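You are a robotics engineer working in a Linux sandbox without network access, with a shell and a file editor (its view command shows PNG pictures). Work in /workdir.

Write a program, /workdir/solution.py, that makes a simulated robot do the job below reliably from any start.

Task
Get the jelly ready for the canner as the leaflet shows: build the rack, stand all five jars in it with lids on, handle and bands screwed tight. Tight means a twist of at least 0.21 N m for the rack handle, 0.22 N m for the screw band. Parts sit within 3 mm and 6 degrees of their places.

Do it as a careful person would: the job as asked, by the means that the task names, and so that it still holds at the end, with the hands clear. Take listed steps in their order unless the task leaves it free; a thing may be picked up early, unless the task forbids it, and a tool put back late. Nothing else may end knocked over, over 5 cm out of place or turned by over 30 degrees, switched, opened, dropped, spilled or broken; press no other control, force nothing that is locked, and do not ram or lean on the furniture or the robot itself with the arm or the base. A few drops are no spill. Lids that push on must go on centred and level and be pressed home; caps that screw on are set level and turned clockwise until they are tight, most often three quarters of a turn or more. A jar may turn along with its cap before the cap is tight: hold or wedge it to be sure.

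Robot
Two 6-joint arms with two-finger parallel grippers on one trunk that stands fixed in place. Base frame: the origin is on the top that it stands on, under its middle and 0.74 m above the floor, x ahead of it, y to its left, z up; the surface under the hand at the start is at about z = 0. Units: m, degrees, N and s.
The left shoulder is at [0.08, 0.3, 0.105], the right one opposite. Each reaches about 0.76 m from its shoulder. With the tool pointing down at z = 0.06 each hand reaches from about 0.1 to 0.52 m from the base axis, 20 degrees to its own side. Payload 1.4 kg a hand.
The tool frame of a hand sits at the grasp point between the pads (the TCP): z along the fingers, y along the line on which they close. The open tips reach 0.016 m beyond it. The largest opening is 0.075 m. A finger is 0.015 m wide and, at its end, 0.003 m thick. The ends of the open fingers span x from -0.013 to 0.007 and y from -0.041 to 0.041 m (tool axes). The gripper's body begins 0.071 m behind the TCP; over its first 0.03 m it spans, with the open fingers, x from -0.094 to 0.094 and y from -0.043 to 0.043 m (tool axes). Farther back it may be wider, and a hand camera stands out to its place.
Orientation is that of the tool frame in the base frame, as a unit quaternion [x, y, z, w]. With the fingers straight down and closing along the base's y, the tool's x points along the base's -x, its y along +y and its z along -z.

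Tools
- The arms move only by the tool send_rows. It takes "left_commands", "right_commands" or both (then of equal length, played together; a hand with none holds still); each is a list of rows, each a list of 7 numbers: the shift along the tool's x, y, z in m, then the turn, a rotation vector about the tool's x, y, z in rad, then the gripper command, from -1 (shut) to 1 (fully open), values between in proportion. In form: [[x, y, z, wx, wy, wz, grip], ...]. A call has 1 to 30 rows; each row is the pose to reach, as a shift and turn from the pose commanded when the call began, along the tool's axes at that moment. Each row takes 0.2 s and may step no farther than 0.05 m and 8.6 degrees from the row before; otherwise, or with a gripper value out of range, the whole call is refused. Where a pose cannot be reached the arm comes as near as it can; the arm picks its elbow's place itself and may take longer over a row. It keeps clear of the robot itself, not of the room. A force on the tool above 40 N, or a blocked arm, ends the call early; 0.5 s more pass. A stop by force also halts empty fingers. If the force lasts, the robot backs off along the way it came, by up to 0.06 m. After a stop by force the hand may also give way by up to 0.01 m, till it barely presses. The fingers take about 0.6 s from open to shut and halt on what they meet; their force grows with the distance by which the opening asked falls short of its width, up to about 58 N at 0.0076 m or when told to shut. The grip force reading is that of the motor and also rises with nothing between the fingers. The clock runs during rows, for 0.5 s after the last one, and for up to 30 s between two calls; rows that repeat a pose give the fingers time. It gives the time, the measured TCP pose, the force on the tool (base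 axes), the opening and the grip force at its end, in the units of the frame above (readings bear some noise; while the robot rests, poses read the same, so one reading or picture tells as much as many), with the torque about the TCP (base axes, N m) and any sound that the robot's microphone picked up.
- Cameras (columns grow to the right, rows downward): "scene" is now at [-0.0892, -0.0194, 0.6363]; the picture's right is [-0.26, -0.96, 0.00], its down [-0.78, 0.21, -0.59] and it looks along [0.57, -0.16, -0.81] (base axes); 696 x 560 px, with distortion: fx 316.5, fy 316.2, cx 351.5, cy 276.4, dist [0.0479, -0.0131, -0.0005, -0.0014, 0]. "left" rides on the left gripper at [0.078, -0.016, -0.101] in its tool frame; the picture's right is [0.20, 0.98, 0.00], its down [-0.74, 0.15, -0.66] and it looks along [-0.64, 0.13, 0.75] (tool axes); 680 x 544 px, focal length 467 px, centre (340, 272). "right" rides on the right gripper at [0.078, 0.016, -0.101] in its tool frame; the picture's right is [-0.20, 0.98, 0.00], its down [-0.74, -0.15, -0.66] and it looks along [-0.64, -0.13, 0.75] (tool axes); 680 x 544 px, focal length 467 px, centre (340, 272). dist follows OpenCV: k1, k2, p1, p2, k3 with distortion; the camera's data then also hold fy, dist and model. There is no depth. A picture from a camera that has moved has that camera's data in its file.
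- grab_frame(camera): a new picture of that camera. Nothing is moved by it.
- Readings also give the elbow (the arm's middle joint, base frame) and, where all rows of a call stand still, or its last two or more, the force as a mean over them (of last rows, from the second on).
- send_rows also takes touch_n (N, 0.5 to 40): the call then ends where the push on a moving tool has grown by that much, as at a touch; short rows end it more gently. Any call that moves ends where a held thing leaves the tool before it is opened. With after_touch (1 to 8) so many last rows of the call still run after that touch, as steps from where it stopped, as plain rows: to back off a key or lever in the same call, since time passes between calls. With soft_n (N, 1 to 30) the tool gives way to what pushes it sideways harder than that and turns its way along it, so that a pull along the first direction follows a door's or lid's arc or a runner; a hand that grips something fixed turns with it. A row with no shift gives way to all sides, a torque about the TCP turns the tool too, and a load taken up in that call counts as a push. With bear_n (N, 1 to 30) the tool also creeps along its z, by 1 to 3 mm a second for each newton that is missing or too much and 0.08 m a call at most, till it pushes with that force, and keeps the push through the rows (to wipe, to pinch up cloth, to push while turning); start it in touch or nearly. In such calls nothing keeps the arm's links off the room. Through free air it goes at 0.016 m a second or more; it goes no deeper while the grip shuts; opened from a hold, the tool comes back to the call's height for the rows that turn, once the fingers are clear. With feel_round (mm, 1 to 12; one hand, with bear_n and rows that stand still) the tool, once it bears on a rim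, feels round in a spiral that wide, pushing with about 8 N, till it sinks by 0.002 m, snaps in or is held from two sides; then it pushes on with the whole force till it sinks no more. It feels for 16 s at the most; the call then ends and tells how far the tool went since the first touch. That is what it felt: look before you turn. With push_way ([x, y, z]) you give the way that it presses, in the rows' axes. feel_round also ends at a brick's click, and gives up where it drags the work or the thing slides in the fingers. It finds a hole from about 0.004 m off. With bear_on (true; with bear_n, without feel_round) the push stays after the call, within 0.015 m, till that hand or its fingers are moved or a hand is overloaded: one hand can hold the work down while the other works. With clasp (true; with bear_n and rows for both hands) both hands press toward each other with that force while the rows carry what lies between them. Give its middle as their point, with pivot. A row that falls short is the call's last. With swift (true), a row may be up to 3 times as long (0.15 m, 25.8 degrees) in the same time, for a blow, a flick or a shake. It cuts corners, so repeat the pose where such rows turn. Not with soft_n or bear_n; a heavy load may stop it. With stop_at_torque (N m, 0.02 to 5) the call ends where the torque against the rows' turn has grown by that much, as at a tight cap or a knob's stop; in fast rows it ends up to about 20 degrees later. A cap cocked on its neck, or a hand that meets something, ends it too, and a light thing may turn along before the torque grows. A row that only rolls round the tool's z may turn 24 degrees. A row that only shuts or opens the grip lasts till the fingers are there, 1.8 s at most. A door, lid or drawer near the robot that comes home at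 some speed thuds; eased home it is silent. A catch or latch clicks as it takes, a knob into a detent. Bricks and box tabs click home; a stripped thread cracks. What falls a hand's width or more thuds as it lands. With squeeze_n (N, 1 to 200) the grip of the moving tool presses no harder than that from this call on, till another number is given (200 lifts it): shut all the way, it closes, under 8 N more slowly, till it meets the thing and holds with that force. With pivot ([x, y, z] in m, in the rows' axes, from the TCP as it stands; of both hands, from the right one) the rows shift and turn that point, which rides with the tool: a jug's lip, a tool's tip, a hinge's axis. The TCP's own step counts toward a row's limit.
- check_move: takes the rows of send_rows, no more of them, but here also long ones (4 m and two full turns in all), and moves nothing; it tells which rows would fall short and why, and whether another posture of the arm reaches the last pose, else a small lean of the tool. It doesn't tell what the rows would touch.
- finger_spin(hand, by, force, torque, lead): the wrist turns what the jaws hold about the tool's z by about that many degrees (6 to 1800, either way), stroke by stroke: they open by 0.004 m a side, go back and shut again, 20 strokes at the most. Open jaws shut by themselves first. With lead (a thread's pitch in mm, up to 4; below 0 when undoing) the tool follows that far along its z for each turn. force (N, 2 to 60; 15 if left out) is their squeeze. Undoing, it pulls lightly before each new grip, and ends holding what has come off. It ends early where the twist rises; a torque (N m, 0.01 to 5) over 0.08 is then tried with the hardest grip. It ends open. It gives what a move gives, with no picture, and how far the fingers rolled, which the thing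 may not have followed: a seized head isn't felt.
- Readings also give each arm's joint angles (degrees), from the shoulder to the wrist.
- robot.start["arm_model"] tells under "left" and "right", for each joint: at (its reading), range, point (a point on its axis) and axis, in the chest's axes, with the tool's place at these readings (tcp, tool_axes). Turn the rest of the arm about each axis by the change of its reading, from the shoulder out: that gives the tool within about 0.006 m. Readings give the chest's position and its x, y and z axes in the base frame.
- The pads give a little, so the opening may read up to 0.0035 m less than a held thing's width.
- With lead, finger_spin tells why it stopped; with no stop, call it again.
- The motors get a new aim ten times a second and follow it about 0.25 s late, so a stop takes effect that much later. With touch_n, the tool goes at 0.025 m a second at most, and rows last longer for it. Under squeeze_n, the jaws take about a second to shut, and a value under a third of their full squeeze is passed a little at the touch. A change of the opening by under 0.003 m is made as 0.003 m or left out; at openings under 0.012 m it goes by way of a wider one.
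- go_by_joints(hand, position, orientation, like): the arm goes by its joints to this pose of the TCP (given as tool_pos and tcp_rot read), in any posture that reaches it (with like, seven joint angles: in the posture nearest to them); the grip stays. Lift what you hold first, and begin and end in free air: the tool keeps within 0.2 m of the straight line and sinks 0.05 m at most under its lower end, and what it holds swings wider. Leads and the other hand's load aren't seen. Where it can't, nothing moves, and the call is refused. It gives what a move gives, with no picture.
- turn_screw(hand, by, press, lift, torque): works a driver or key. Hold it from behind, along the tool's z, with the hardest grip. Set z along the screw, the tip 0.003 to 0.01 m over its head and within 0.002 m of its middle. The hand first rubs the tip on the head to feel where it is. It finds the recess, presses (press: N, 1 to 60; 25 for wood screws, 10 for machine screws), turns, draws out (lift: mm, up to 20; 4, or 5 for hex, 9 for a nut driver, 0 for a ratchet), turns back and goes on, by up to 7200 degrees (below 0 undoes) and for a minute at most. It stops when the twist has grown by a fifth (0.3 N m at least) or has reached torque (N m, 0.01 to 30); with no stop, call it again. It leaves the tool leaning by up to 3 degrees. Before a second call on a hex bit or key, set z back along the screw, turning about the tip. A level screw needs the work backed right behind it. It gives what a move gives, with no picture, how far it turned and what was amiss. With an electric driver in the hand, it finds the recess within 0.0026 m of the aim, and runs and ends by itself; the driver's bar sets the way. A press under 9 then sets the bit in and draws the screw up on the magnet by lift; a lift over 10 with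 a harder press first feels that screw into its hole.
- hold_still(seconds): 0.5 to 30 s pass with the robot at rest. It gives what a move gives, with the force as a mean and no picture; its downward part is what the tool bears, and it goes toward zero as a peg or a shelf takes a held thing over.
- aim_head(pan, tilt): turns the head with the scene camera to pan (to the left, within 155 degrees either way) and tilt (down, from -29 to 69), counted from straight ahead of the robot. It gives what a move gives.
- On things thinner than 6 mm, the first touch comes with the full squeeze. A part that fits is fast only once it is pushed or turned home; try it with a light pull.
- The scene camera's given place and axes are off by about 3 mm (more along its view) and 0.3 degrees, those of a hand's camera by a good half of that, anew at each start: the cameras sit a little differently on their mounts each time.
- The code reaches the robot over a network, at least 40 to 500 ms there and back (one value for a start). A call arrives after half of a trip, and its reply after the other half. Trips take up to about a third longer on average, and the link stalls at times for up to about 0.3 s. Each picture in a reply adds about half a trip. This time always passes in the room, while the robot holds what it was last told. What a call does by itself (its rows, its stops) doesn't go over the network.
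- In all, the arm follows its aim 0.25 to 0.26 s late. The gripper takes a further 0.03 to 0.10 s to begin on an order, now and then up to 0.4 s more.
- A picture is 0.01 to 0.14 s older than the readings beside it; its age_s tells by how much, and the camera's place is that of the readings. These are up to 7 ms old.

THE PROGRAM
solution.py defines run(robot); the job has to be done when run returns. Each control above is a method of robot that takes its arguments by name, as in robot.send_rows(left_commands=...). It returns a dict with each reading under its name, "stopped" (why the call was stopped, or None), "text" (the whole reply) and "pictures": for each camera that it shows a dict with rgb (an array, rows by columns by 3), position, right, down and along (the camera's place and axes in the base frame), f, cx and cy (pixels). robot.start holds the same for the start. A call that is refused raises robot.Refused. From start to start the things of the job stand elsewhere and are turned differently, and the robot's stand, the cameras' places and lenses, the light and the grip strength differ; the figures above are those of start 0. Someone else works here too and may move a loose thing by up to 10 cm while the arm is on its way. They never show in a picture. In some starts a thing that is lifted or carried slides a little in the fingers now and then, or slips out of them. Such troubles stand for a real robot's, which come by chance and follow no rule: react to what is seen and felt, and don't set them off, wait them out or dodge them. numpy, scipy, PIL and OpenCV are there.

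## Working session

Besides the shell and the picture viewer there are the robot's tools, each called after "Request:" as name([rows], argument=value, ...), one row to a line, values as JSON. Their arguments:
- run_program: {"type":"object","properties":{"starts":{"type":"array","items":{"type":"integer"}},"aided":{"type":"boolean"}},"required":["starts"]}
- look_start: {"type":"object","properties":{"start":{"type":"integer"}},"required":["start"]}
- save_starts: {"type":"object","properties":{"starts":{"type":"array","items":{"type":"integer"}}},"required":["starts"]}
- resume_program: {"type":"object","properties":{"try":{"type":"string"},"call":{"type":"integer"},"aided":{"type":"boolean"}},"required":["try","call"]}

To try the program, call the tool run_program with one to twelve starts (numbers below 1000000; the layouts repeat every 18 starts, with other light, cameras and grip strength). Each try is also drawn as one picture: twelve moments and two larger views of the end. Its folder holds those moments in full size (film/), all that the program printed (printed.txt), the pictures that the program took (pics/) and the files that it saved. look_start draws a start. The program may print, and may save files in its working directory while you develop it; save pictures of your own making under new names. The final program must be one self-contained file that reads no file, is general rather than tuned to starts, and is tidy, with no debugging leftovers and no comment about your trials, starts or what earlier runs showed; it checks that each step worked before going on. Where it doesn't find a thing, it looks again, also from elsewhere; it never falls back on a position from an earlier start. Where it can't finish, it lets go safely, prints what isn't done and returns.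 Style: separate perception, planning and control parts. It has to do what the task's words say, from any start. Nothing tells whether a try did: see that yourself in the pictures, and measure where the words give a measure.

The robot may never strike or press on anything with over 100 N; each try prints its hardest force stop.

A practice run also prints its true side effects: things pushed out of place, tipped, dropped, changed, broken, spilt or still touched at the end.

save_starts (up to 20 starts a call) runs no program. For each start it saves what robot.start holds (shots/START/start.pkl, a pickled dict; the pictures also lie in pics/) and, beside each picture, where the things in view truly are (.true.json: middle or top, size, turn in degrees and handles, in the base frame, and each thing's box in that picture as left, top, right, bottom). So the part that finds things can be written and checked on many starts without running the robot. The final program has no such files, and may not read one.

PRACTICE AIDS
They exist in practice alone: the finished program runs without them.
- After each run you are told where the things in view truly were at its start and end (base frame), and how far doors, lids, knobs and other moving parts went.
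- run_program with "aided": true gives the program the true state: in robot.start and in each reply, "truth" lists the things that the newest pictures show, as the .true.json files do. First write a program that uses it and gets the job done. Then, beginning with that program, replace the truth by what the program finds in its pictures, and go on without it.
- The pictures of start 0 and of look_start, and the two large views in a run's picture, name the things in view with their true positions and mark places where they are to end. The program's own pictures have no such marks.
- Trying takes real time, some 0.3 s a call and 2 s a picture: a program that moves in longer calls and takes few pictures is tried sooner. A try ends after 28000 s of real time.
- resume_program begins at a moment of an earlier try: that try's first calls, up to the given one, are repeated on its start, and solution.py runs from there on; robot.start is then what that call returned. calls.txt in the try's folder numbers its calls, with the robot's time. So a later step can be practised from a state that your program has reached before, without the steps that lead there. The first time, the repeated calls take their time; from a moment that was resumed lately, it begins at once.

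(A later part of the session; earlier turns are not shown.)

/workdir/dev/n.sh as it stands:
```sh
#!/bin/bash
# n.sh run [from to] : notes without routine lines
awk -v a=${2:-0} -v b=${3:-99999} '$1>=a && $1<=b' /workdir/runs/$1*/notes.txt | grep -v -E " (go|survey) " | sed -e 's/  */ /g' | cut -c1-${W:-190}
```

Request:
run_program(starts=[158,159,160,161,162,163,164,165,166,167,168,169], aided=true)

```text
start 158: the program ran to its end; ended at 2559 s after 1465 calls; force stops 0; side effects: none; picture: runs/049_start158/film.png
truly, at the start (base frame, m): canning rack plate middle [0.353, -0.119, 0.026], turned 178.0 degrees; rack spacer middle [0.398, -0.267, 0.013], turned -32.0 degrees; jar divider middle [0.406, -0.425, 0.015], turned -90.0 degrees; small jelly jar middle [0.526, 0.253, 0.036], turned 93.0 degrees; flat jar lid middle [0.397, 0.077, 0.019], turned -90.0 degrees; small jelly jar middle [0.489, 0.167, 0.039], turned -60.0 degrees; flat jar lid middle [0.322, 0.253, 0.019], turned -90.0 degrees; small jelly jar middle [0.485, 0.061, 0.039], turned -144.0 degrees; flat jar lid middle [0.322, 0.165, 0.019], turned -90.0 degrees; small jelly jar middle [0.383, 0.242, 0.039], turned -92.0 degrees; flat jar lid middle [0.322, 0.077, 0.019], turned -90.0 degrees; small jelly jar middle [0.397, 0.165, 0.039], turned -90.0 degrees; flat jar lid middle [0.247, 0.253, 0.019], turned -90.0 degrees; rack handle middle [0.486, -0.537, 0.064], turned -90.0 degrees; screw band middle [0.087, 0.143, 0.007], turned 47.0 degrees; screw band middle [0.2, 0.1, 0.013], turned -127.0 degrees
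truly, at the end (base frame, m): canning rack plate middle [0.351, -0.119, 0.026], turned 177.0 degrees; rack spacer middle [0.351, -0.119, 0.019], turned -8.0 degrees; jar divider middle [0.355, -0.114, 0.039], turned -39.0 degrees; small jelly jar middle [0.413, -0.143, 0.037], turned -17.0 degrees; flat jar lid middle [0.348, -0.184, 0.067], turned 20.0 degrees; small jelly jar middle [0.393, -0.068, 0.037], turned 153.0 degrees; flat jar lid middle [0.414, -0.143, 0.067], turned -102.0 degrees; small jelly jar middle [0.315, -0.063, 0.037], turned 160.0 degrees; flat jar lid middle [0.316, -0.063, 0.067], turned -62.0 degrees; small jelly jar middle [0.349, -0.184, 0.037], turned -64.0 degrees; flat jar lid middle [0.393, -0.069, 0.067], turned 138.0 degrees; small jelly jar middle [0.287, -0.136, 0.037], turned 177.0 degrees; flat jar lid middle [0.287, -0.136, 0.067], turned 146.0 degrees; rack handle middle [0.351, -0.119, 0.102], turned -40.0 degrees; screw band middle [0.349, -0.184, 0.064], turned -85.0 degrees; screw band middle [0.393, -0.068, 0.064], turned 28.0 degrees
Setback: injected drop.
Setback: the left arm finds no free way.
Setback: injected drop.
Setback: injected drop.
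Setback: the hand doesn't get to the band.
The rack is built and all five jars are sealed.
t=2559 calls=1464 pics=302 real=4128 cpu=312

start 159: the program ran to its end; ended at 3920 s after 1789 calls; force stops 0; side effects: none; picture: runs/049_start159/film.png
truly, at the start (base frame, m): canning rack plate middle [0.322, 0.055, 0.026], turned -107.0 degrees; rack spacer middle [0.496, 0.069, 0.013], turned -45.0 degrees; jar divider middle [0.406, -0.225, 0.015], turned -90.0 degrees; small jelly jar middle [0.493, 0.461, 0.039], turned -79.0 degrees; flat jar lid middle [0.399, 0.279, 0.019], turned -90.0 degrees; small jelly jar middle [0.492, 0.356, 0.039], turned -69.0 degrees; flat jar lid middle [0.324, 0.454, 0.019], turned -90.0 degrees; small jelly jar middle [0.474, 0.279, 0.039], turned -90.0 degrees; flat jar lid middle [0.324, 0.366, 0.019], turned -90.0 degrees; small jelly jar middle [0.399, 0.455, 0.039], turned -90.0 degrees; flat jar lid middle [0.324, 0.278, 0.019], turned -90.0 degrees; small jelly jar middle [0.399, 0.367, 0.039], turned -90.0 degrees; flat jar lid middle [0.249, 0.454, 0.019], turned -90.0 degrees; rack handle middle [0.486, -0.337, 0.064], turned -90.0 degrees; screw band middle [0.202, 0.374, 0.013], turned -79.0 degrees; screw band middle [0.216, 0.236, 0.012], turned -133.0 degrees
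truly, at the end (base frame, m): canning rack plate middle [0.325, 0.053, 0.026], turned -103.0 degrees; rack spacer middle [0.325, 0.054, 0.019], turned -60.0 degrees; jar divider middle [0.328, 0.059, 0.039], turned -33.0 degrees; small jelly jar middle [0.282, 0.107, 0.037], turned -159.0 degrees; flat jar lid middle [0.329, -0.013, 0.067], turned 110.0 degrees; small jelly jar middle [0.328, -0.014, 0.037], turned 170.0 degrees; flat jar lid middle [0.262, 0.031, 0.067], turned 117.0 degrees; small jelly jar middle [0.388, 0.035, 0.037], turned 135.0 degrees; flat jar lid middle [0.361, 0.109, 0.067], turned 51.0 degrees; small jelly jar middle [0.262, 0.031, 0.037], turned 154.0 degrees; flat jar lid middle [0.389, 0.036, 0.067], turned 150.0 degrees; small jelly jar middle [0.361, 0.11, 0.037], turned 74.0 degrees; flat jar lid middle [0.283, 0.106, 0.067], turned -129.0 degrees; rack handle middle [0.325, 0.053, 0.102], turned -31.0 degrees; screw band middle [0.361, 0.11, 0.064], turned -65.0 degrees; screw band middle [0.328, -0.014, 0.064], turned -99.0 degrees
Setback: injected drop.
Setback: the handle is not where it was.
Setback: the divider doesn't sit well.
Setback: injected drop.
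Setback: the lid doesn't go into its place.
Setback: injected drop.
Setback: the lid doesn't sit well.
Setback: the lid is not where it was.
The rack is built and all five jars are sealed.
t=3920 calls=1789 pics=421 real=6461 cpu=1138

start 160: the program ran to its end; ended at 1420 s after 516 calls; force stops 0; side effects: none; picture: runs/049_start160/film.png
truly, at the start (base frame, m): canning rack plate middle [0.35, 0.17, 0.026], turned -90.0 degrees; rack spacer middle [0.301, 0.026, 0.013], turned -109.0 degrees; jar divider middle [0.406, -0.125, 0.015], turned -90.0 degrees; small jelly jar middle [0.472, 0.553, 0.039], turned -90.0 degrees; flat jar lid middle [0.397, 0.377, 0.019], turned -90.0 degrees; small jelly jar middle [0.472, 0.465, 0.039], turned -90.0 degrees; flat jar lid middle [0.322, 0.553, 0.019], turned -90.0 degrees; small jelly jar middle [0.499, 0.087, 0.031], turned 178.0 degrees; flat jar lid middle [0.322, 0.465, 0.019], turned -90.0 degrees; small jelly jar middle [0.397, 0.553, 0.039], turned -90.0 degrees; flat jar lid middle [0.322, 0.377, 0.019], turned -90.0 degrees; small jelly jar middle [0.397, 0.465, 0.039], turned -90.0 degrees; flat jar lid middle [0.247, 0.553, 0.019], turned -90.0 degrees; rack handle middle [0.357, -0.264, 0.016], turned -64.0 degrees; screw band middle [0.132, 0.484, 0.007], turned 119.0 degrees; screw band middle [0.237, 0.418, 0.015], turned 106.0 degrees
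truly, at the end (base frame, m): canning rack plate middle [0.35, 0.17, 0.026], turned -90.0 degrees; rack spacer middle [0.384, 0.127, 0.015], turned -93.0 degrees; jar divider middle [0.406, -0.125, 0.015], turned -90.0 degrees; small jelly jar middle [0.472, 0.553, 0.039], turned -90.0 degrees; flat jar lid middle [0.397, 0.377, 0.019], turned -90.0 degrees; small jelly jar middle [0.472, 0.465, 0.039], turned -90.0 degrees; flat jar lid middle [0.322, 0.553, 0.019], turned -90.0 degrees; small jelly jar middle [0.499, 0.087, 0.031], turned 178.0 degrees; flat jar lid middle [0.322, 0.465, 0.019], turned -90.0 degrees; small jelly jar middle [0.397, 0.553, 0.039], turned -90.0 degrees; flat jar lid middle [0.322, 0.377, 0.019], turned -90.0 degrees; small jelly jar middle [0.397, 0.465, 0.039], turned -90.0 degrees; flat jar lid middle [0.247, 0.553, 0.019], turned -90.0 degrees; rack handle middle [0.357, -0.264, 0.016], turned -64.0 degrees; screw band middle [0.237, 0.418, 0.015], turned 106.0 degrees; screw band middle [0.153, -0.017, 0.007], turned -168.0 degrees
Setback: injected drop.
Setback: no spacer is within reach.
Setback: no spacer is within reach.
Setback: the spacer is not where it was.
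Setback: the spacer is not where it was.
Setback: the spacer is not where it was.
Setback: no spacer is within reach.
Setback: the spacer is not where it was.
Setback: no spacer is within reach.
Setback: the spacer is not where it was.
Setback: the spacer is not where it was.
Setback: the spacer is not where it was.
Not done: 1 spacer(s) not in the rack; 1 divider(s) not in the rack; 1 handle(s) not in the rack; 5 jar(s) not in the rack; 5 lid(s) not in the rack; 5 band(s) not in the rack.
t=1420 calls=516 pics=209 real=1439 cpu=210

start 161: the program ran to its end; ended at 2924 s after 1442 calls; force stops 0; side effects: none; picture: runs/049_start161/film.png
truly, at the start (base frame, m): canning rack plate middle [0.35, -0.13, 0.026], turned -90.0 degrees; rack spacer middle [0.496, -0.211, 0.013], turned -93.0 degrees; jar divider middle [0.391, -0.404, 0.015], turned -49.0 degrees; small jelly jar middle [0.472, 0.253, 0.039], turned -90.0 degrees; flat jar lid middle [0.397, 0.077, 0.019], turned -90.0 degrees; small jelly jar middle [0.472, 0.165, 0.039], turned -90.0 degrees; flat jar lid middle [0.322, 0.253, 0.019], turned -90.0 degrees; small jelly jar middle [0.472, 0.077, 0.039], turned -90.0 degrees; flat jar lid middle [0.322, 0.165, 0.019], turned -90.0 degrees; small jelly jar middle [0.397, 0.253, 0.039], turned -90.0 degrees; flat jar lid middle [0.322, 0.077, 0.019], turned -90.0 degrees; small jelly jar middle [0.397, 0.165, 0.039], turned -90.0 degrees; flat jar lid middle [0.247, 0.253, 0.019], turned -90.0 degrees; rack handle middle [0.637, -0.484, 0.013], turned -65.0 degrees; screw band middle [0.191, 0.169, 0.011], turned -36.0 degrees; screw band middle [0.222, 0.026, 0.012], turned 133.0 degrees
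truly, at the end (base frame, m): canning rack plate middle [0.35, -0.132, 0.026], turned -91.0 degrees; rack spacer middle [0.349, -0.132, 0.019], turned -143.0 degrees; jar divider middle [0.352, -0.126, 0.039], turned -19.0 degrees; small jelly jar middle [0.416, -0.132, 0.037], turned 63.0 degrees; flat jar lid middle [0.368, -0.194, 0.067], turned 49.0 degrees; small jelly jar middle [0.368, -0.195, 0.037], turned 25.0 degrees; flat jar lid middle [0.416, -0.133, 0.067], turned 150.0 degrees; small jelly jar middle [0.294, -0.169, 0.037], turned -111.0 degrees; flat jar lid middle [0.298, -0.093, 0.067], turned 30.0 degrees; small jelly jar middle [0.299, -0.093, 0.037], turned 120.0 degrees; flat jar lid middle [0.373, -0.071, 0.067], turned 179.0 degrees; small jelly jar middle [0.373, -0.071, 0.037], turned 31.0 degrees; flat jar lid middle [0.294, -0.17, 0.067], turned -159.0 degrees; rack handle middle [0.35, -0.132, 0.102], turned -80.0 degrees; screw band middle [0.294, -0.169, 0.064], turned -21.0 degrees; screw band middle [0.416, -0.132, 0.064], turned -67.0 degrees
Setback: injected drop.
Setback: injected drop.
Setback: injected drop.
Setback: the lid doesn't sit well.
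The rack is built and all five jars are sealed.
t=2924 calls=1442 pics=290 real=4422 cpu=275

start 162: the program ran to its end; ended at 3859 s after 1845 calls; force stops 0; side effects: none; picture: runs/049_start162/film.png
truly, at the start (base frame, m): canning rack plate middle [0.323, -0.193, 0.026], turned 8.0 degrees; rack spacer middle [0.484, -0.102, 0.013], turned -142.0 degrees; jar divider middle [0.406, -0.475, 0.015], turned -90.0 degrees; small jelly jar middle [0.472, 0.203, 0.039], turned -90.0 degrees; flat jar lid middle [0.397, 0.027, 0.019], turned -90.0 degrees; small jelly jar middle [0.472, 0.115, 0.039], turned -90.0 degrees; flat jar lid middle [0.322, 0.203, 0.019], turned -90.0 degrees; small jelly jar middle [0.495, 0.01, 0.039], turned 158.0 degrees; flat jar lid middle [0.322, 0.115, 0.019], turned -90.0 degrees; small jelly jar middle [0.397, 0.203, 0.039], turned -90.0 degrees; flat jar lid middle [0.322, 0.027, 0.019], turned -90.0 degrees; small jelly jar middle [0.397, 0.115, 0.039], turned -90.0 degrees; flat jar lid middle [0.247, 0.203, 0.019], turned -90.0 degrees; rack handle middle [0.421, -0.6, 0.021], turned 9.0 degrees; screw band middle [0.141, 0.092, 0.007], turned 70.0 degrees; screw band middle [0.147, 0.004, 0.007], turned -56.0 degrees
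truly, at the end (base frame, m): canning rack plate middle [0.321, -0.193, 0.026], turned 8.0 degrees; rack spacer middle [0.321, -0.194, 0.019], turned -129.0 degrees; jar divider middle [0.327, -0.19, 0.039], turned -65.0 degrees; small jelly jar middle [0.367, -0.239, 0.037], turned -173.0 degrees; flat jar lid middle [0.312, -0.127, 0.067], turned -107.0 degrees; small jelly jar middle [0.255, -0.18, 0.037], turned 163.0 degrees; flat jar lid middle [0.322, 0.203, 0.019], turned -90.0 degrees; small jelly jar middle [0.312, -0.126, 0.037], turned 78.0 degrees; flat jar lid middle [0.254, -0.181, 0.067], turned 49.0 degrees; small jelly jar middle [0.289, -0.252, 0.037], turned -160.0 degrees; flat jar lid middle [0.367, -0.24, 0.067], turned -123.0 degrees; small jelly jar middle [0.465, -0.419, 0.039], turned -53.0 degrees; flat jar lid middle [0.29, -0.252, 0.067], turned 169.0 degrees; rack handle middle [0.321, -0.193, 0.102], turned 110.0 degrees; screw band middle [0.255, -0.18, 0.064], turned -48.0 degrees; screw band middle [0.479, -0.162, 0.007], turned 163.0 degrees
Setback: the handle is not where it was.
Setback: injected drop.
Setback: the fingers missed the jar.
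Setback: the fingers missed the jar.
Setback: the fingers missed the jar.
Setback: the fingers missed the jar.
Setback: the fingers missed the jar.
Setback: no jar is within reach.
Setback: the lid doesn't go into its place.
Setback: injected drop.
Setback: injected drop.
Setback: the jar is not where it was.
Setback: the jar is not where it was.
Setback: the jar is not where it was.
Setback: the jar is not where it was.
Setback: the jar is not where it was.
Setback: the jar is not where it was.
Not done: 1 jar(s) not in the rack; 1 lid(s) not in the rack; 1 band(s) not in the rack.
t=3859 calls=1845 pics=488 real=5481 cpu=675

start 163: the program ran to its end; ended at 355 s after 158 calls; force stops 0; side effects: none; picture: runs/049_start163/film.png
truly, at the start (base frame, m): canning rack plate middle [0.372, 0.178, 0.026], turned -161.0 degrees; rack spacer middle [0.378, 0.031, 0.009], turned -1.0 degrees; jar divider middle [0.406, -0.125, 0.015], turned -90.0 degrees; small jelly jar middle [0.505, 0.567, 0.039], turned 130.0 degrees; flat jar lid middle [0.397, 0.377, 0.019], turned -90.0 degrees; small jelly jar middle [0.486, 0.477, 0.039], turned 59.0 degrees; flat jar lid middle [0.322, 0.553, 0.019], turned -90.0 degrees; small jelly jar middle [0.472, 0.377, 0.039], turned -90.0 degrees; flat jar lid middle [0.322, 0.465, 0.019], turned -90.0 degrees; small jelly jar middle [0.397, 0.553, 0.039], turned -90.0 degrees; flat jar lid middle [0.322, 0.377, 0.019], turned -90.0 degrees; small jelly jar middle [0.397, 0.465, 0.039], turned -90.0 degrees; flat jar lid middle [0.247, 0.553, 0.019], turned -90.0 degrees; rack handle middle [0.433, -0.268, 0.016], turned -108.0 degrees; screw band middle [0.25, 0.431, 0.015], turned 164.0 degrees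; screw band middle [0.254, 0.352, 0.015], turned -176.0 degrees
truly, at the end (base frame, m): canning rack plate middle [0.371, 0.178, 0.026], turned -161.0 degrees; rack spacer middle [0.371, 0.178, 0.019], turned 46.0 degrees; jar divider middle [0.377, 0.178, 0.039], turned -90.0 degrees; small jelly jar middle [0.505, 0.567, 0.039], turned 130.0 degrees; flat jar lid middle [0.397, 0.377, 0.019], turned -90.0 degrees; small jelly jar middle [0.486, 0.477, 0.039], turned 59.0 degrees; flat jar lid middle [0.322, 0.553, 0.019], turned -90.0 degrees; small jelly jar middle [0.472, 0.377, 0.039], turned -90.0 degrees; flat jar lid middle [0.322, 0.465, 0.019], turned -90.0 degrees; small jelly jar middle [0.397, 0.553, 0.039], turned -90.0 degrees; flat jar lid middle [0.322, 0.377, 0.019], turned -90.0 degrees; small jelly jar middle [0.397, 0.465, 0.039], turned -90.0 degrees; flat jar lid middle [0.247, 0.553, 0.019], turned -90.0 degrees; rack handle middle [0.435, -0.264, 0.016], turned -108.0 degrees; screw band middle [0.25, 0.431, 0.015], turned 164.0 degrees; screw band middle [0.254, 0.352, 0.015], turned -176.0 degrees
Setback: injected drop.
Setback: the right arm finds no free way.
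Setback: the right arm finds no free way.
Setback: the right arm finds no free way.
Setback: the right arm finds no free way.
Setback: the right arm finds no free way.
Setback: the right arm finds no free way.
Setback: the right arm finds no free way.
Setback: the right arm finds no free way.
Setback: the right arm finds no free way.
Setback: the right arm finds no free way.
Setback: the right arm finds no free way.
Setback: the right arm finds no free way.
Setback: the right arm finds no free way.
Setback: the right arm finds no free way.
Setback: the right arm finds no free way.
Setback: the right arm finds no free way.
Setback: the right arm finds no free way.
Setback: the right arm finds no free way.
Not done: 1 handle(s) not in the rack; 5 jar(s) not in the rack; 5 lid(s) not in the rack; 5 band(s) not in the rack.
t=355 calls=158 pics=40 real=609 cpu=169

start 164: the program ran to its end; ended at 3066 s after 1569 calls; force stops 0; side effects: none; picture: runs/049_start164/film.png
truly, at the start (base frame, m): canning rack plate middle [0.345, -0.128, 0.026], turned -2.0 degrees; rack spacer middle [0.394, -0.289, 0.021], turned 89.0 degrees; jar divider middle [0.396, -0.416, 0.015], turned -90.0 degrees; small jelly jar middle [0.472, 0.253, 0.039], turned -90.0 degrees; flat jar lid middle [0.397, 0.077, 0.019], turned -90.0 degrees; small jelly jar middle [0.472, 0.165, 0.039], turned -90.0 degrees; flat jar lid middle [0.322, 0.253, 0.019], turned -90.0 degrees; small jelly jar middle [0.472, 0.077, 0.039], turned -90.0 degrees; flat jar lid middle [0.322, 0.165, 0.019], turned -90.0 degrees; small jelly jar middle [0.397, 0.253, 0.039], turned -90.0 degrees; flat jar lid middle [0.322, 0.077, 0.019], turned -90.0 degrees; small jelly jar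 middle [0.397, 0.165, 0.039], turned -90.0 degrees; flat jar lid middle [0.247, 0.253, 0.019], turned -90.0 degrees; rack handle middle [0.476, -0.528, 0.064], turned -90.0 degrees; screw band middle [0.199, 0.17, 0.012], turned 175.0 degrees; screw band middle [0.15, 0.085, 0.007], turned -103.0 degrees
truly, at the end (base frame, m): canning rack plate middle [0.344, -0.129, 0.026], turned -2.0 degrees; rack spacer middle [0.344, -0.128, 0.019], turned 117.0 degrees; jar divider middle [0.35, -0.126, 0.039], turned -74.0 degrees; small jelly jar middle [0.302, -0.181, 0.037], turned 166.0 degrees; flat jar lid middle [0.381, -0.183, 0.067], turned 130.0 degrees; small jelly jar middle [0.407, -0.109, 0.037], turned 63.0 degrees; flat jar lid middle [0.302, -0.182, 0.067], turned 173.0 degrees; small jelly jar middle [0.347, -0.064, 0.037], turned 67.0 degrees; flat jar lid middle [0.283, -0.106, 0.067], turned 142.0 degrees; small jelly jar middle [0.382, -0.183, 0.037], turned 170.0 degrees; flat jar lid middle [0.346, -0.064, 0.067], turned 88.0 degrees; small jelly jar middle [0.283, -0.106, 0.037], turned -52.0 degrees; flat jar lid middle [0.407, -0.11, 0.067], turned 131.0 degrees; rack handle middle [0.344, -0.129, 0.102], turned -45.0 degrees; screw band middle [0.302, -0.181, 0.064], turned 18.0 degrees; screw band middle [0.283, -0.106, 0.064], turned -104.0 degrees
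Setback: the spacer lies otherwise than it seemed to.
Setback: injected drop.
Setback: the right arm was stopped: stopped in row 4 (right hand): the held thing left the tool; the commanded pose is now the measured one.
Setback: the lid is not where it was.
Setback: injected drop.
Setback: the right arm was stopped: stopped in row 19 (right hand): the held thing left the tool; the commanded pose is now the measured one.
Setback: the right arm was stopped: stopped in row 6 (right hand): the held thing left the tool; the commanded pose is now the measured one.
Setback: injected drop.
The rack is built and all five jars are sealed.
t=3066 calls=1569 pics=329 real=4676 cpu=385

start 165: the program ran to its end; ended at 1300 s after 445 calls; force stops 0; side effects: none; picture: runs/049_start165/film.png
truly, at the start (base frame, m): canning rack plate middle [0.369, 0.19, 0.026], turned -97.0 degrees; rack spacer middle [0.398, 0.04, 0.009], turned 7.0 degrees; jar divider middle [0.406, -0.125, 0.015], turned -90.0 degrees; small jelly jar middle [0.504, 0.559, 0.039], turned 153.0 degrees; flat jar lid middle [0.397, 0.377, 0.019], turned -90.0 degrees; small jelly jar middle [0.491, 0.462, 0.039], turned 77.0 degrees; flat jar lid middle [0.322, 0.553, 0.019], turned -90.0 degrees; small jelly jar middle [0.472, 0.377, 0.039], turned -90.0 degrees; flat jar lid middle [0.322, 0.465, 0.019], turned -90.0 degrees; small jelly jar middle [0.397, 0.553, 0.039], turned -90.0 degrees; flat jar lid middle [0.322, 0.377, 0.019], turned -90.0 degrees; small jelly jar middle [0.397, 0.465, 0.039], turned -90.0 degrees; flat jar lid middle [0.247, 0.553, 0.019], turned -90.0 degrees; rack handle middle [0.486, -0.237, 0.064], turned -90.0 degrees; screw band middle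 [0.047, 0.472, 0.007], turned 93.0 degrees; screw band middle [0.173, 0.366, 0.007], turned 87.0 degrees
truly, at the end (base frame, m): canning rack plate middle [0.369, 0.19, 0.026], turned -97.0 degrees; rack spacer middle [0.369, 0.19, 0.019], turned 57.0 degrees; jar divider middle [0.423, 0.044, 0.014], turned -60.0 degrees; small jelly jar middle [0.504, 0.559, 0.039], turned 153.0 degrees; flat jar lid middle [0.397, 0.377, 0.019], turned -90.0 degrees; small jelly jar middle [0.491, 0.462, 0.039], turned 77.0 degrees; flat jar lid middle [0.322, 0.553, 0.019], turned -90.0 degrees; small jelly jar middle [0.472, 0.377, 0.039], turned -90.0 degrees; flat jar lid middle [0.322, 0.465, 0.019], turned -90.0 degrees; small jelly jar middle [0.397, 0.553, 0.039], turned -90.0 degrees; flat jar lid middle [0.322, 0.377, 0.019], turned -90.0 degrees; small jelly jar middle [0.397, 0.465, 0.039], turned -90.0 degrees; flat jar lid middle [0.247, 0.553, 0.019], turned -90.0 degrees; rack handle middle [0.486, -0.237, 0.064], turned -90.0 degrees; screw band middle [0.047, 0.472, 0.007], turned 93.0 degrees; screw band middle [0.173, 0.366, 0.007], turned 87.0 degrees
Setback: injected drop.
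Setback: the divider is not where it was.
Setback: the divider is not where it was.
Setback: the divider is not where it was.
Setback: the divider is not where it was.
Setback: the divider is not where it was.
Setback: no divider is within reach.
Setback: the divider is not where it was.
Setback: the divider is not where it was.
Setback: the divider is not where it was.
Setback: the divider is not where it was.
Setback: the divider is not where it was.
Not done: 1 divider(s) not in the rack; 1 handle(s) not in the rack; 5 jar(s) not in the rack; 5 lid(s) not in the rack; 5 band(s) not in the rack.
t=1300 calls=445 pics=172 real=1230 cpu=138

start 166: the program ran to its end; ended at 4500 s after 2278 calls; force stops 0; side effects: none; picture: runs/049_start166/film.png
truly, at the start (base frame, m): canning rack plate middle [0.356, -0.132, 0.026], turned -90.0 degrees; rack spacer middle [0.498, -0.215, 0.013], turned -44.0 degrees; jar divider middle [0.406, -0.425, 0.015], turned -90.0 degrees; small jelly jar middle [0.497, 0.236, 0.039], turned 167.0 degrees; flat jar lid middle [0.404, 0.059, 0.019], turned -88.0 degrees; small jelly jar middle [0.494, 0.114, 0.039], turned -90.0 degrees; flat jar lid middle [0.324, 0.232, 0.019], turned -88.0 degrees; small jelly jar middle [0.487, 0.036, 0.039], turned 109.0 degrees; flat jar lid middle [0.326, 0.144, 0.019], turned -88.0 degrees; small jelly jar middle [0.399, 0.235, 0.039], turned -88.0 degrees; flat jar lid middle [0.329, 0.056, 0.019], turned -88.0 degrees; small jelly jar middle [0.417, 0.132, 0.039], turned 177.0 degrees; flat jar lid middle [0.249, 0.23, 0.019], turned -88.0 degrees; screw band middle [0.094, 0.027, 0.007], turned -166.0 degrees; screw band middle [0.064, 0.156, 0.007],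 turned 142.0 degrees; screw band middle [0.254, -0.302, 0.015], turned -34.0 degrees
truly, at the end (base frame, m): canning rack plate middle [0.355, -0.119, 0.026], turned -100.0 degrees; rack spacer middle [0.355, -0.119, 0.019], turned -32.0 degrees; jar divider middle [0.358, -0.113, 0.039], turned -29.0 degrees; small jelly jar middle [0.388, -0.06, 0.037], turned -42.0 degrees; flat jar lid middle [0.364, -0.183, 0.067], turned 27.0 degrees; small jelly jar middle [0.365, -0.183, 0.037], turned 77.0 degrees; flat jar lid middle [0.324, 0.232, 0.019], turned -88.0 degrees; small jelly jar middle [0.296, -0.149, 0.037], turned 114.0 degrees; flat jar lid middle [0.31, -0.07, 0.067], turned 56.0 degrees; small jelly jar middle [0.31, -0.069, 0.037], turned 134.0 degrees; flat jar lid middle [0.388, -0.06, 0.067], turned -147.0 degrees; small jelly jar middle [0.085, -0.158, 0.026], turned -69.0 degrees; flat jar lid middle [0.296, -0.15, 0.067], turned 5.0 degrees; rack handle middle [0.355, -0.119, 0.102], turned 6.0 degrees; screw band middle [0.388, -0.06, 0.064], turned -163.0 degrees; screw band middle [0.296, -0.149, 0.064], turned 120.0 degrees
Setback: injected drop.
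Setback: the jar is not where it was.
Setback: no jar is within reach.
Setback: no jar is within reach.
Setback: no jar is within reach.
Setback: no jar is within reach.
Setback: no jar is within reach.
Setback: injected drop.
Setback: injected drop.
Setback: the right arm was stopped: stopped in row 5 (right hand): the held thing left the tool; the commanded pose is now the measured one.
Setback: the jar is not where it was.
Setback: no jar is within reach.
Setback: no jar is within reach.
Setback: the jar is not where it was.
CAP ['1 jar(s) not in the rack', '1 lid(s) not in the rack', '1 band(s) not in the rack']
t=4500 calls=2278 pics=678 real=5731 cpu=582

start 167: the program ran to its end; ended at 3901 s after 1850 calls; force stops 0; side effects: none; picture: runs/049_start167/film.png
truly, at the start (base frame, m): canning rack plate middle [0.358, 0.164, 0.026], turned -84.0 degrees; rack spacer middle [0.502, 0.064, 0.013], turned 107.0 degrees; jar divider middle [0.406, -0.125, 0.015], turned -90.0 degrees; small jelly jar middle [0.509, 0.556, 0.039], turned -12.0 degrees; flat jar lid middle [0.397, 0.377, 0.019], turned -90.0 degrees; small jelly jar middle [0.486, 0.449, 0.039], turned -169.0 degrees; flat jar lid middle [0.322, 0.553, 0.019], turned -90.0 degrees; small jelly jar middle [0.493, 0.348, 0.039], turned -43.0 degrees; flat jar lid middle [0.322, 0.465, 0.019], turned -90.0 degrees; small jelly jar middle [0.397, 0.553, 0.039], turned -90.0 degrees; flat jar lid middle [0.322, 0.377, 0.019], turned -90.0 degrees; small jelly jar middle [0.389, 0.438, 0.039], turned 179.0 degrees; flat jar lid middle [0.247, 0.553, 0.019], turned -90.0 degrees; rack handle middle [0.335, -0.258, 0.016], turned -133.0 degrees; screw band middle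 [0.061, 0.549, 0.007], turned 25.0 degrees; screw band middle [0.238, 0.333, 0.015], turned 34.0 degrees
truly, at the end (base frame, m): canning rack plate middle [0.357, 0.168, 0.026], turned -85.0 degrees; rack spacer middle [0.358, 0.168, 0.019], turned 88.0 degrees; jar divider middle [0.364, 0.168, 0.039], turned -86.0 degrees; small jelly jar middle [0.303, 0.201, 0.037], turned -58.0 degrees; flat jar lid middle [0.309, 0.124, 0.067], turned 111.0 degrees; small jelly jar middle [0.424, 0.172, 0.037], turned -36.0 degrees; flat jar lid middle [0.304, 0.192, 0.07], turned 67.0 degrees; small jelly jar middle [0.376, 0.232, 0.037], turned -68.0 degrees; flat jar lid middle [0.375, 0.231, 0.067], turned -173.0 degrees; small jelly jar middle [0.309, 0.124, 0.037], turned -134.0 degrees; flat jar lid middle [0.383, 0.104, 0.067], turned 138.0 degrees; small jelly jar middle [0.382, 0.104, 0.037], turned 90.0 degrees; flat jar lid middle [0.424, 0.172, 0.067], turned -163.0 degrees; rack handle middle [0.357, 0.168, 0.102], turned 80.0 degrees; screw band middle [0.376, 0.232, 0.064], turned -98.0 degrees; screw band middle [0.459, 0.373, 0.015], turned -58.0 degrees
Setback: the spacer lies otherwise than it seemed to.
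Setback: injected drop.
Setback: the jar is not where it was.
Setback: the lid doesn't sit well.
Setback: injected drop.
Setback: injected drop.
Setback: no band is within reach.
Setback: the band is not where it was.
Setback: no band is within reach.
Setback: the band is not where it was.
Setback: the band has swivelled in the fingers.
Setback: the band is not where it was.
Setback: the place for the band is out of reach.
Setback: the band doesn't sit well.
Setback: the band or its place doesn't show.
Setback: the band has swivelled in the fingers.
Setback: the place for the band is out of reach.
Setback: the place for the band is out of reach.
Not done: 1 band(s) not in the rack.
t=3901 calls=1850 pics=449 real=5924 cpu=683

start 168: the program ran to its end; ended at 3628 s after 1836 calls; force stops 0; side effects: none; picture: runs/049_start168/film.png
truly, at the start (base frame, m): canning rack plate middle [0.385, -0.144, 0.026], turned 3.0 degrees; rack spacer middle [0.365, -0.265, 0.009], turned 2.0 degrees; jar divider middle [0.406, -0.425, 0.015], turned -90.0 degrees; small jelly jar middle [0.506, 0.262, 0.039], turned -103.0 degrees; flat jar lid middle [0.397, 0.077, 0.019], turned -90.0 degrees; small jelly jar middle [0.523, 0.179, 0.036], turned 20.0 degrees; flat jar lid middle [0.322, 0.253, 0.019], turned -90.0 degrees; small jelly jar middle [0.484, 0.038, 0.039], turned -143.0 degrees; flat jar lid middle [0.322, 0.165, 0.019], turned -90.0 degrees; small jelly jar middle [0.388, 0.252, 0.039], turned -164.0 degrees; flat jar lid middle [0.322, 0.077, 0.019], turned -90.0 degrees; small jelly jar middle [0.435, 0.145, 0.039], turned -89.0 degrees; flat jar lid middle [0.247, 0.253, 0.019], turned -90.0 degrees; rack handle middle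 [0.474, -0.557, 0.021], turned 179.0 degrees; screw band middle [0.256, 0.087, 0.015], turned -7.0 degrees; screw band middle [0.137, 0.122, 0.007], turned 86.0 degrees
truly, at the end (base frame, m): canning rack plate middle [0.368, -0.141, 0.026], turned -3.0 degrees; jar divider middle [0.375, -0.139, 0.039], turned -75.0 degrees; small jelly jar middle [0.327, -0.192, 0.037], turned 118.0 degrees; flat jar lid middle [0.306, -0.115, 0.067], turned -144.0 degrees; small jelly jar middle [0.432, -0.123, 0.037], turned -56.0 degrees; flat jar lid middle [0.405, -0.195, 0.067], turned -138.0 degrees; small jelly jar middle [0.305, -0.116, 0.037], turned -177.0 degrees; flat jar lid middle [0.558, -0.409, 0.002], turned -63.0 degrees; small jelly jar middle [0.405, -0.194, 0.037], turned 19.0 degrees; flat jar lid middle [0.373, -0.075, 0.067], turned -111.0 degrees; small jelly jar middle [0.372, -0.074, 0.037], turned -167.0 degrees; flat jar lid middle [0.326, -0.192, 0.067], turned 115.0 degrees; rack handle middle [0.368, -0.141, 0.102], turned 155.0 degrees; screw band middle [0.327, -0.192, 0.064], turned 70.0 degrees; screw band middle [0.372, -0.074, 0.064], turned 62.0 degrees; screw band middle [0.405, -0.194, 0.064], turned -65.0 degrees
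Setback: the handle has swivelled in the fingers.
Setback: injected drop.
Setback: the left arm finds no free way.
Setback: injected drop.
Setback: no lid is within reach.
Setback: the lid lies otherwise than it seemed to.
Setback: no lid is within reach.
Setback: no lid is within reach.
Setback: no lid is within reach.
Setback: no lid is within reach.
Setback: injected drop.
Setback: the sealed jar or its place doesn't show.
Setback: no lid is within reach.
Setback: no lid is within reach.
Setback: no lid is within reach.
Setback: the lid is not where it was.
Setback: the left arm has fallen short of its aim.
Setback: the left arm has fallen short of its aim.
Not done: 1 lid(s) not in the rack; 1 band(s) not in the rack.
t=3628 calls=1836 pics=421 real=5165 cpu=622

start 169: the program ran to its end; ended at 3010 s after 1346 calls; force stops 0; side effects: none; picture: runs/049_start169/film.png
truly, at the start (base frame, m): canning rack plate middle [0.303, -0.18, 0.026], turned 105.0 degrees; rack spacer middle [0.5, -0.215, 0.013], turned -22.0 degrees; jar divider middle [0.406, -0.475, 0.015], turned -90.0 degrees; small jelly jar middle [0.472, 0.203, 0.039], turned -90.0 degrees; flat jar lid middle [0.397, 0.027, 0.019], turned -90.0 degrees; small jelly jar middle [0.524, 0.118, 0.036], turned -106.0 degrees; flat jar lid middle [0.322, 0.203, 0.019], turned -90.0 degrees; small jelly jar middle [0.484, -0.074, 0.031], turned 70.0 degrees; flat jar lid middle [0.322, 0.115, 0.019], turned -90.0 degrees; small jelly jar middle [0.397, 0.203, 0.039], turned -90.0 degrees; flat jar lid middle [0.322, 0.027, 0.019], turned -90.0 degrees; small jelly jar middle [0.397, 0.115, 0.039], turned -90.0 degrees; flat jar lid middle [0.247, 0.203, 0.019],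 turned -90.0 degrees; rack handle middle [0.486, -0.587, 0.064], turned -90.0 degrees; screw band middle [0.149, 0.153, 0.007], turned -24.0 degrees; screw band middle [0.205, 0.024, 0.013], turned -78.0 degrees
truly, at the end (base frame, m): canning rack plate middle [0.232, -0.193, 0.026], turned 98.0 degrees; rack spacer middle [0.232, -0.193, 0.019], turned -4.0 degrees; jar divider middle [0.237, -0.188, 0.039], turned -47.0 degrees; small jelly jar middle [0.29, -0.225, 0.037], turned 115.0 degrees; flat jar lid middle [0.282, -0.148, 0.067], turned 168.0 degrees; small jelly jar middle [0.168, -0.201, 0.037], turned -129.0 degrees; flat jar lid middle [0.22, -0.258, 0.067], turned 179.0 degrees; small jelly jar middle [0.221, -0.258, 0.037], turned 48.0 degrees; flat jar lid middle [0.206, -0.132, 0.067], turned 71.0 degrees; small jelly jar middle [0.206, -0.132, 0.037], turned 111.0 degrees; flat jar lid middle [0.29, -0.226, 0.067], turned -104.0 degrees; small jelly jar middle [0.282, -0.147, 0.037], turned 22.0 degrees; flat jar lid middle [0.165, -0.276, 0.007], turned -122.0 degrees; rack handle middle [0.232, -0.193, 0.102], turned -61.0 degrees; screw band middle [0.149, 0.153, 0.007], turned -24.0 degrees; screw band middle [0.206, -0.132, 0.064], turned 153.0 degrees
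Setback: the spacer lies otherwise than it seemed to.
Setback: the spacer or its place doesn't show.
Setback: injected drop.
Setback: the lid is not where it was.
Setback: a pose is out of the right arm's reach.
Setback: a pose is out of the right arm's reach.
Setback: a pose is out of the right arm's reach.
Setback: a pose is out of the right arm's reach.
Setback: a pose is out of the right arm's reach.
Setback: a pose is out of the right arm's reach.
Setback: a pose is out of the right arm's reach.
Setback: a pose is out of the right arm's reach.
Setback: a pose is out of the right arm's reach.
Setback: a pose is out of the right arm's reach.
Setback: a pose is out of the right arm's reach.
Setback: a pose is out of the right arm's reach.
Not done: 1 lid(s) not in the rack; 1 band(s) not in the rack.
t=3010 calls=1346 pics=277 real=4519 cpu=456
```

```bash
cd /workdir; echo == 160; W=170 dev/n.sh 049_start160 | awk '/INJECT/{f=1} f' | grep -v " plate n\| rack fit" | cut -c1-170 | head -32
```

```text
== 160
 108 #49 p20 INJECT spacer (350,125,63.9 t3)
 112 #51 p20 SETBACK injected drop follow:3295 < drive:2322 < go:2453 < aim_at:2612 < offer:2707 < put_in:2729 < install:2971 < attempt:3164
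 178 #75 p30 SETBACK no spacer is within reach install:2959 < attempt:3164
 240 #98 p39 SETBACK no spacer is within reach install:2959 < attempt:3164
 306 #122 p49 HOP spacer left grip0 lean-30 from (86,210,0.0 t0) to 0 (354,170,6.0 t0) cost 4.4 q[-54 6 46 -22 7 -13]
 311 #124 p50 locate spacer fit=0.38 (71,209,10.0 t90) moved=(-15.6 -0.5 10.0|-0.2 89.9 0.2) T[spa +300,-82 z2 y-93 t90]
 311 #124 p50 SETBACK the spacer is not where it was take:2505 < install:2963 < attempt:3164
 377 #149 p59 HOP spacer right grip0 lean-38 from (262,204,10.9 t90) to None (280,-34,8.0 t0) cost 8.2 q[ 74 30 17 -97 17 1]
 401 #153 p60 locate spacer fit=0.29 (263,209,12.2 t90) moved=(1.0 4.9 1.3|-0.2 0.1 0.9) T[spa +127,-71 z2 y-93 t90]
 401 #153 p60 SETBACK the spacer is not where it was take:2505 < install:2963 < attempt:3164
 536 #202 p81 HOP spacer left grip0 lean10 from (329,-80,8.0 t0) to 0 (355,172,6.0 t0) cost 0.8 q[-55 47 -32 -25 -1 -4]
 556 #207 p82 locate spacer fit=0.33 (325,-100,18.3 t90) moved=(-4.5 -19.6 10.3|-77.2 46.0 -1.2) T[spa +52,+216 z2 y-93 t90]
 556 #207 p82 SETBACK the spacer is not where it was take:2505 < install:2963 < attempt:3164
 671 #250 p100 SETBACK no spacer is within reach install:2959 < attempt:3164
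 800 #299 p121 HOP spacer right grip0 lean-38 from (386,76,11.1 t90) to None (145,71,0.0 t0) cost 7.8 q[ 56 22 29 -99 22 31]
 810 #301 p122 locate spacer fit=0.31 (386,99,17.4 t91) moved=(-0.1 23.7 6.4|0.8 -0.3 79.2) T[spa -4,+40 z2 y-93 t90]
 810 #301 p122 SETBACK the spacer is not where it was take:2505 < install:2963 < attempt:3164
 878 #326 p132 SETBACK no spacer is within reach install:2959 < attempt:3164
 1023 #381 p156 HOP spacer left grip0 lean-38 from (332,72,11.9 t90) to None (220,266,0.0 t0) cost 6.2 q[-56 -3 57 -98 -33 -17]
 1050 #387 p157 locate spacer fit=0.37 (322,47,8.5 t89) moved=(-9.5 -24.6 -3.4|0.5 0.4 -61.0) T[spa +64,+67 z2 y-93 t90]
 1050 #387 p157 SETBACK the spacer is not where it was take:2505 < install:2963 < attempt:3164
 1197 #442 p181 HOP spacer left grip0 lean-10 from (320,355,8.0 t0) to 0 (354,170,6.0 t0) cost 4.0 q[ -4 -1 39 -39 -10 96]
 1217 #447 p182 locate spacer fit=0.38 (308,344,18.3 t90) moved=(-12.2 -10.4 10.3|-0.1 90.0 0.1) T[spa +63,-217 z2 y-93 t90]
 1217 #447 p182 SETBACK the spacer is not where it was take:2505 < install:2963 < attempt:3164
 1366 #502 p206 HOP spacer left grip0 lean60 from (329,451,18.2 t90) to None (280,-34,8.0 t0) cost 11.3 q[ 2 22 24 -32 -28 82]
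 1390 #507 p207 locate spacer fit=0.26 (334,471,18.6 t90) moved=(5.1 20.5 0.3|0.0 0.0 -0.5) T[spa +48,-332 z2 y-93 t90]
 1390 #507 p207 SETBACK the spacer is not where it was take:2505 < install:2963 < attempt:3164
```

```bash
cd /workdir; echo == 163; W=210 dev/n.sh 049_start163 | tail -32 | head -18 | cut -c1-210; echo == 165; W=170 dev/n.sh 049_start165 | awk '/INJECT/{f=1} f' | grep -v " plate n\| rack fit" | cut -c1-150 | head -24
```

```text
== 163
 288 #131 p36 plate n=24 moved=(-0.3 0.4 0.3|0.0 -0.0 0.2)
 288 #131 p36 aim miss=(1.9 0.9 0.0|-0.1 -0.3 0.0)
 301 #138 p36 trim n=7 miss=[0.34 0.29]
 304 #139 p36 lowered sunk=7.57 off=[0.01 -0.72] T[div +7,+0 z43 y-92 t1]
 308 #141 p36 slid above=-0.49
 312 #145 p37 plate n=23 moved=(-0.4 -0.0 -0.2|-0.0 0.1 -0.2)
 312 #145 p37 racked fit=0.54 moved=(-0.6 0.1 0.1|-0.3 -0.1 -0.4)
 312 #145 p37 SEATED divider place=0 off=(-0.2 -0.5 0.1|-0.0 -0.3 -0.4) T[div +7,+0 z32 y-90 t0] T[pla +1,+0 z0 y-161 t0]
 312 #146 p38 HOP handle right grip2 lean90 from (378,-244,15.3 t90) to None (255,-17,24.0 t90) cost 14.7 q[ 8 33 -5 -23 9 29]
 338 #149 p39 locate handle fit=0.76 (377,-252,16.9 t91) moved=(-0.7 -8.1 1.5|0.2 0.6 1.5) T[han +3,+2 z-7 y-108 t91]
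 341 #151 p40 locate handle fit=0.80 (377,-250,18.7 t92) moved=(-0.2 1.7 1.8|0.6 1.6 -0.6) T[han +3,+1 z-7 y-108 t91]
 347 #154 p40 shut width=8.80 miss=(-0.5 1.0 -0.1|0.1 0.1 0.0) moved=(0.1 -0.2 0.1|-0.0 -0.0 -0.0)
 350 #155 p40 INJECT handle (379,-248,46.5 t92)
 353 #157 p40 SETBACK injected drop follow:3295 < pass_through:2311 < move:2318 < lift:2534 < install:2967 < attempt:3164
 355 #158 p40 SETBACK the right arm finds no free way go:2450 < withdraw:3106 < recover:3150 < attempt:3164
 355 #158 p40 SETBACK the right arm finds no free way go:2450 < withdraw:3106 < recover:3150 < attempt:3164
 355 #158 p40 SETBACK the right arm finds no free way go:2450 < withdraw:3106 < recover:3150 < attempt:3164
 355 #158 p40 SETBACK the right arm finds no free way go:2450 < withdraw:3106 < recover:3150 < attempt:3164
== 165
 243 #101 p33 INJECT divider (422,39,69.8 t2)
 248 #103 p33 SETBACK injected drop follow:3295 < drive:2322 < go:2453 < aim_at:2612 < offer:2707 < put_in:2729 < install:2971 < attempt:3164
 276 #111 p36 HOP divider left grip0 lean10 from (424,40,0.0 t0) to 0 (372,192,32.0 t0) cost 0.9 q[-36 42 -20 -30 5 33]
 286 #114 p37 locate divider fit=0.42 (424,35,0.6 t1) moved=(0.0 -4.9 0.6|-0.3 -0.4 0.8) T[div -1,+9 z5 y-60 t1]
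 286 #114 p37 SETBACK the divider is not where it was take:2505 < install:2963 < attempt:3164
 315 #122 p40 HOP divider left grip0 lean-0 from (415,85,0.0 t0) to 0 (373,192,32.0 t0) cost 1.4 q[-29 45 -23 -21 0 -22]
 325 #125 p41 locate divider fit=0.27 (420,87,0.4 t1) moved=(4.6 1.2 0.4|1.2 0.6 -4.9) T[div +3,-42 z5 y-60 t1]
 325 #125 p41 SETBACK the divider is not where it was take:2505 < install:2963 < attempt:3164
 352 #132 p44 HOP divider left grip0 lean-0 from (342,110,-0.0 t0) to 0 (373,191,32.0 t0) cost 2.6 q[-33 28 4 -32 0 -9]
 362 #135 p45 locate divider fit=0.27 (352,111,1.1 t1) moved=(9.4 0.9 1.1|0.4 0.3 -10.9) T[div +71,-67 z5 y-60 t1]
 362 #135 p45 SETBACK the divider is not where it was take:2505 < install:2963 < attempt:3164
 414 #151 p51 HOP divider left grip0 lean40 from (521,27,8.0 t0) to 0 (373,192,32.0 t0) cost 3.1 q[-35 37 -7 -67 -19 -24]
 424 #154 p52 locate divider fit=0.28 (519,21,7.7 t0) moved=(-2.1 -6.3 -0.3|-0.4 0.3 -12.0) T[div -96,+23 z5 y-60 t1]
 424 #154 p52 SETBACK the divider is not where it was take:2505 < install:2963 < attempt:3164
 569 #203 p73 HOP divider left grip0 lean20 from (441,-65,8.0 t0) to 0 (373,192,32.0 t0) cost 1.3 q[-44 53 -40 -33 0 -1]
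 589 #208 p74 locate divider fit=0.26 (445,-65,9.3 t1) moved=(3.9 0.2 1.3|0.1 -0.5 0.6) T[div -22,+109 z5 y-60 t1]
 589 #208 p74 SETBACK the divider is not where it was take:2505 < install:2963 < attempt:3164
 694 #245 p90 SETBACK no divider is within reach install:2959 < attempt:3164
 765 #270 p100 HOP divider left grip0 lean-10 from (351,180,0.0 t0) to 0 (373,191,32.0 t0) cost 3.6 q[-13 27 8 -27 7 -43]
 770 #272 p101 locate divider fit=0.16 (360,168,-0.2 t0) moved=(8.7 -11.7 -0.2|0.1 0.3 0.2) T[div +63,-124 z5 y-60 t1]
 770 #272 p101 SETBACK the divider is not where it was take:2505 < install:2963 < attempt:3164
 798 #280 p104 HOP divider left grip0 lean30 from (471,134,0.0 t0) to 0 (373,191,32.0 t0) cost 3.5 q[-21 23 14 -67 4 7]
 808 #283 p105 locate divider fit=0.23 (473,133,1.2 t0) moved=(2.1 -1.3 1.2|0.1 0.2 -0.6) T[div -50,-89 z5 y-60 t1]
 808 #283 p105 SETBACK the divider is not where it was take:2505 < install:2963 < attempt:3164
```

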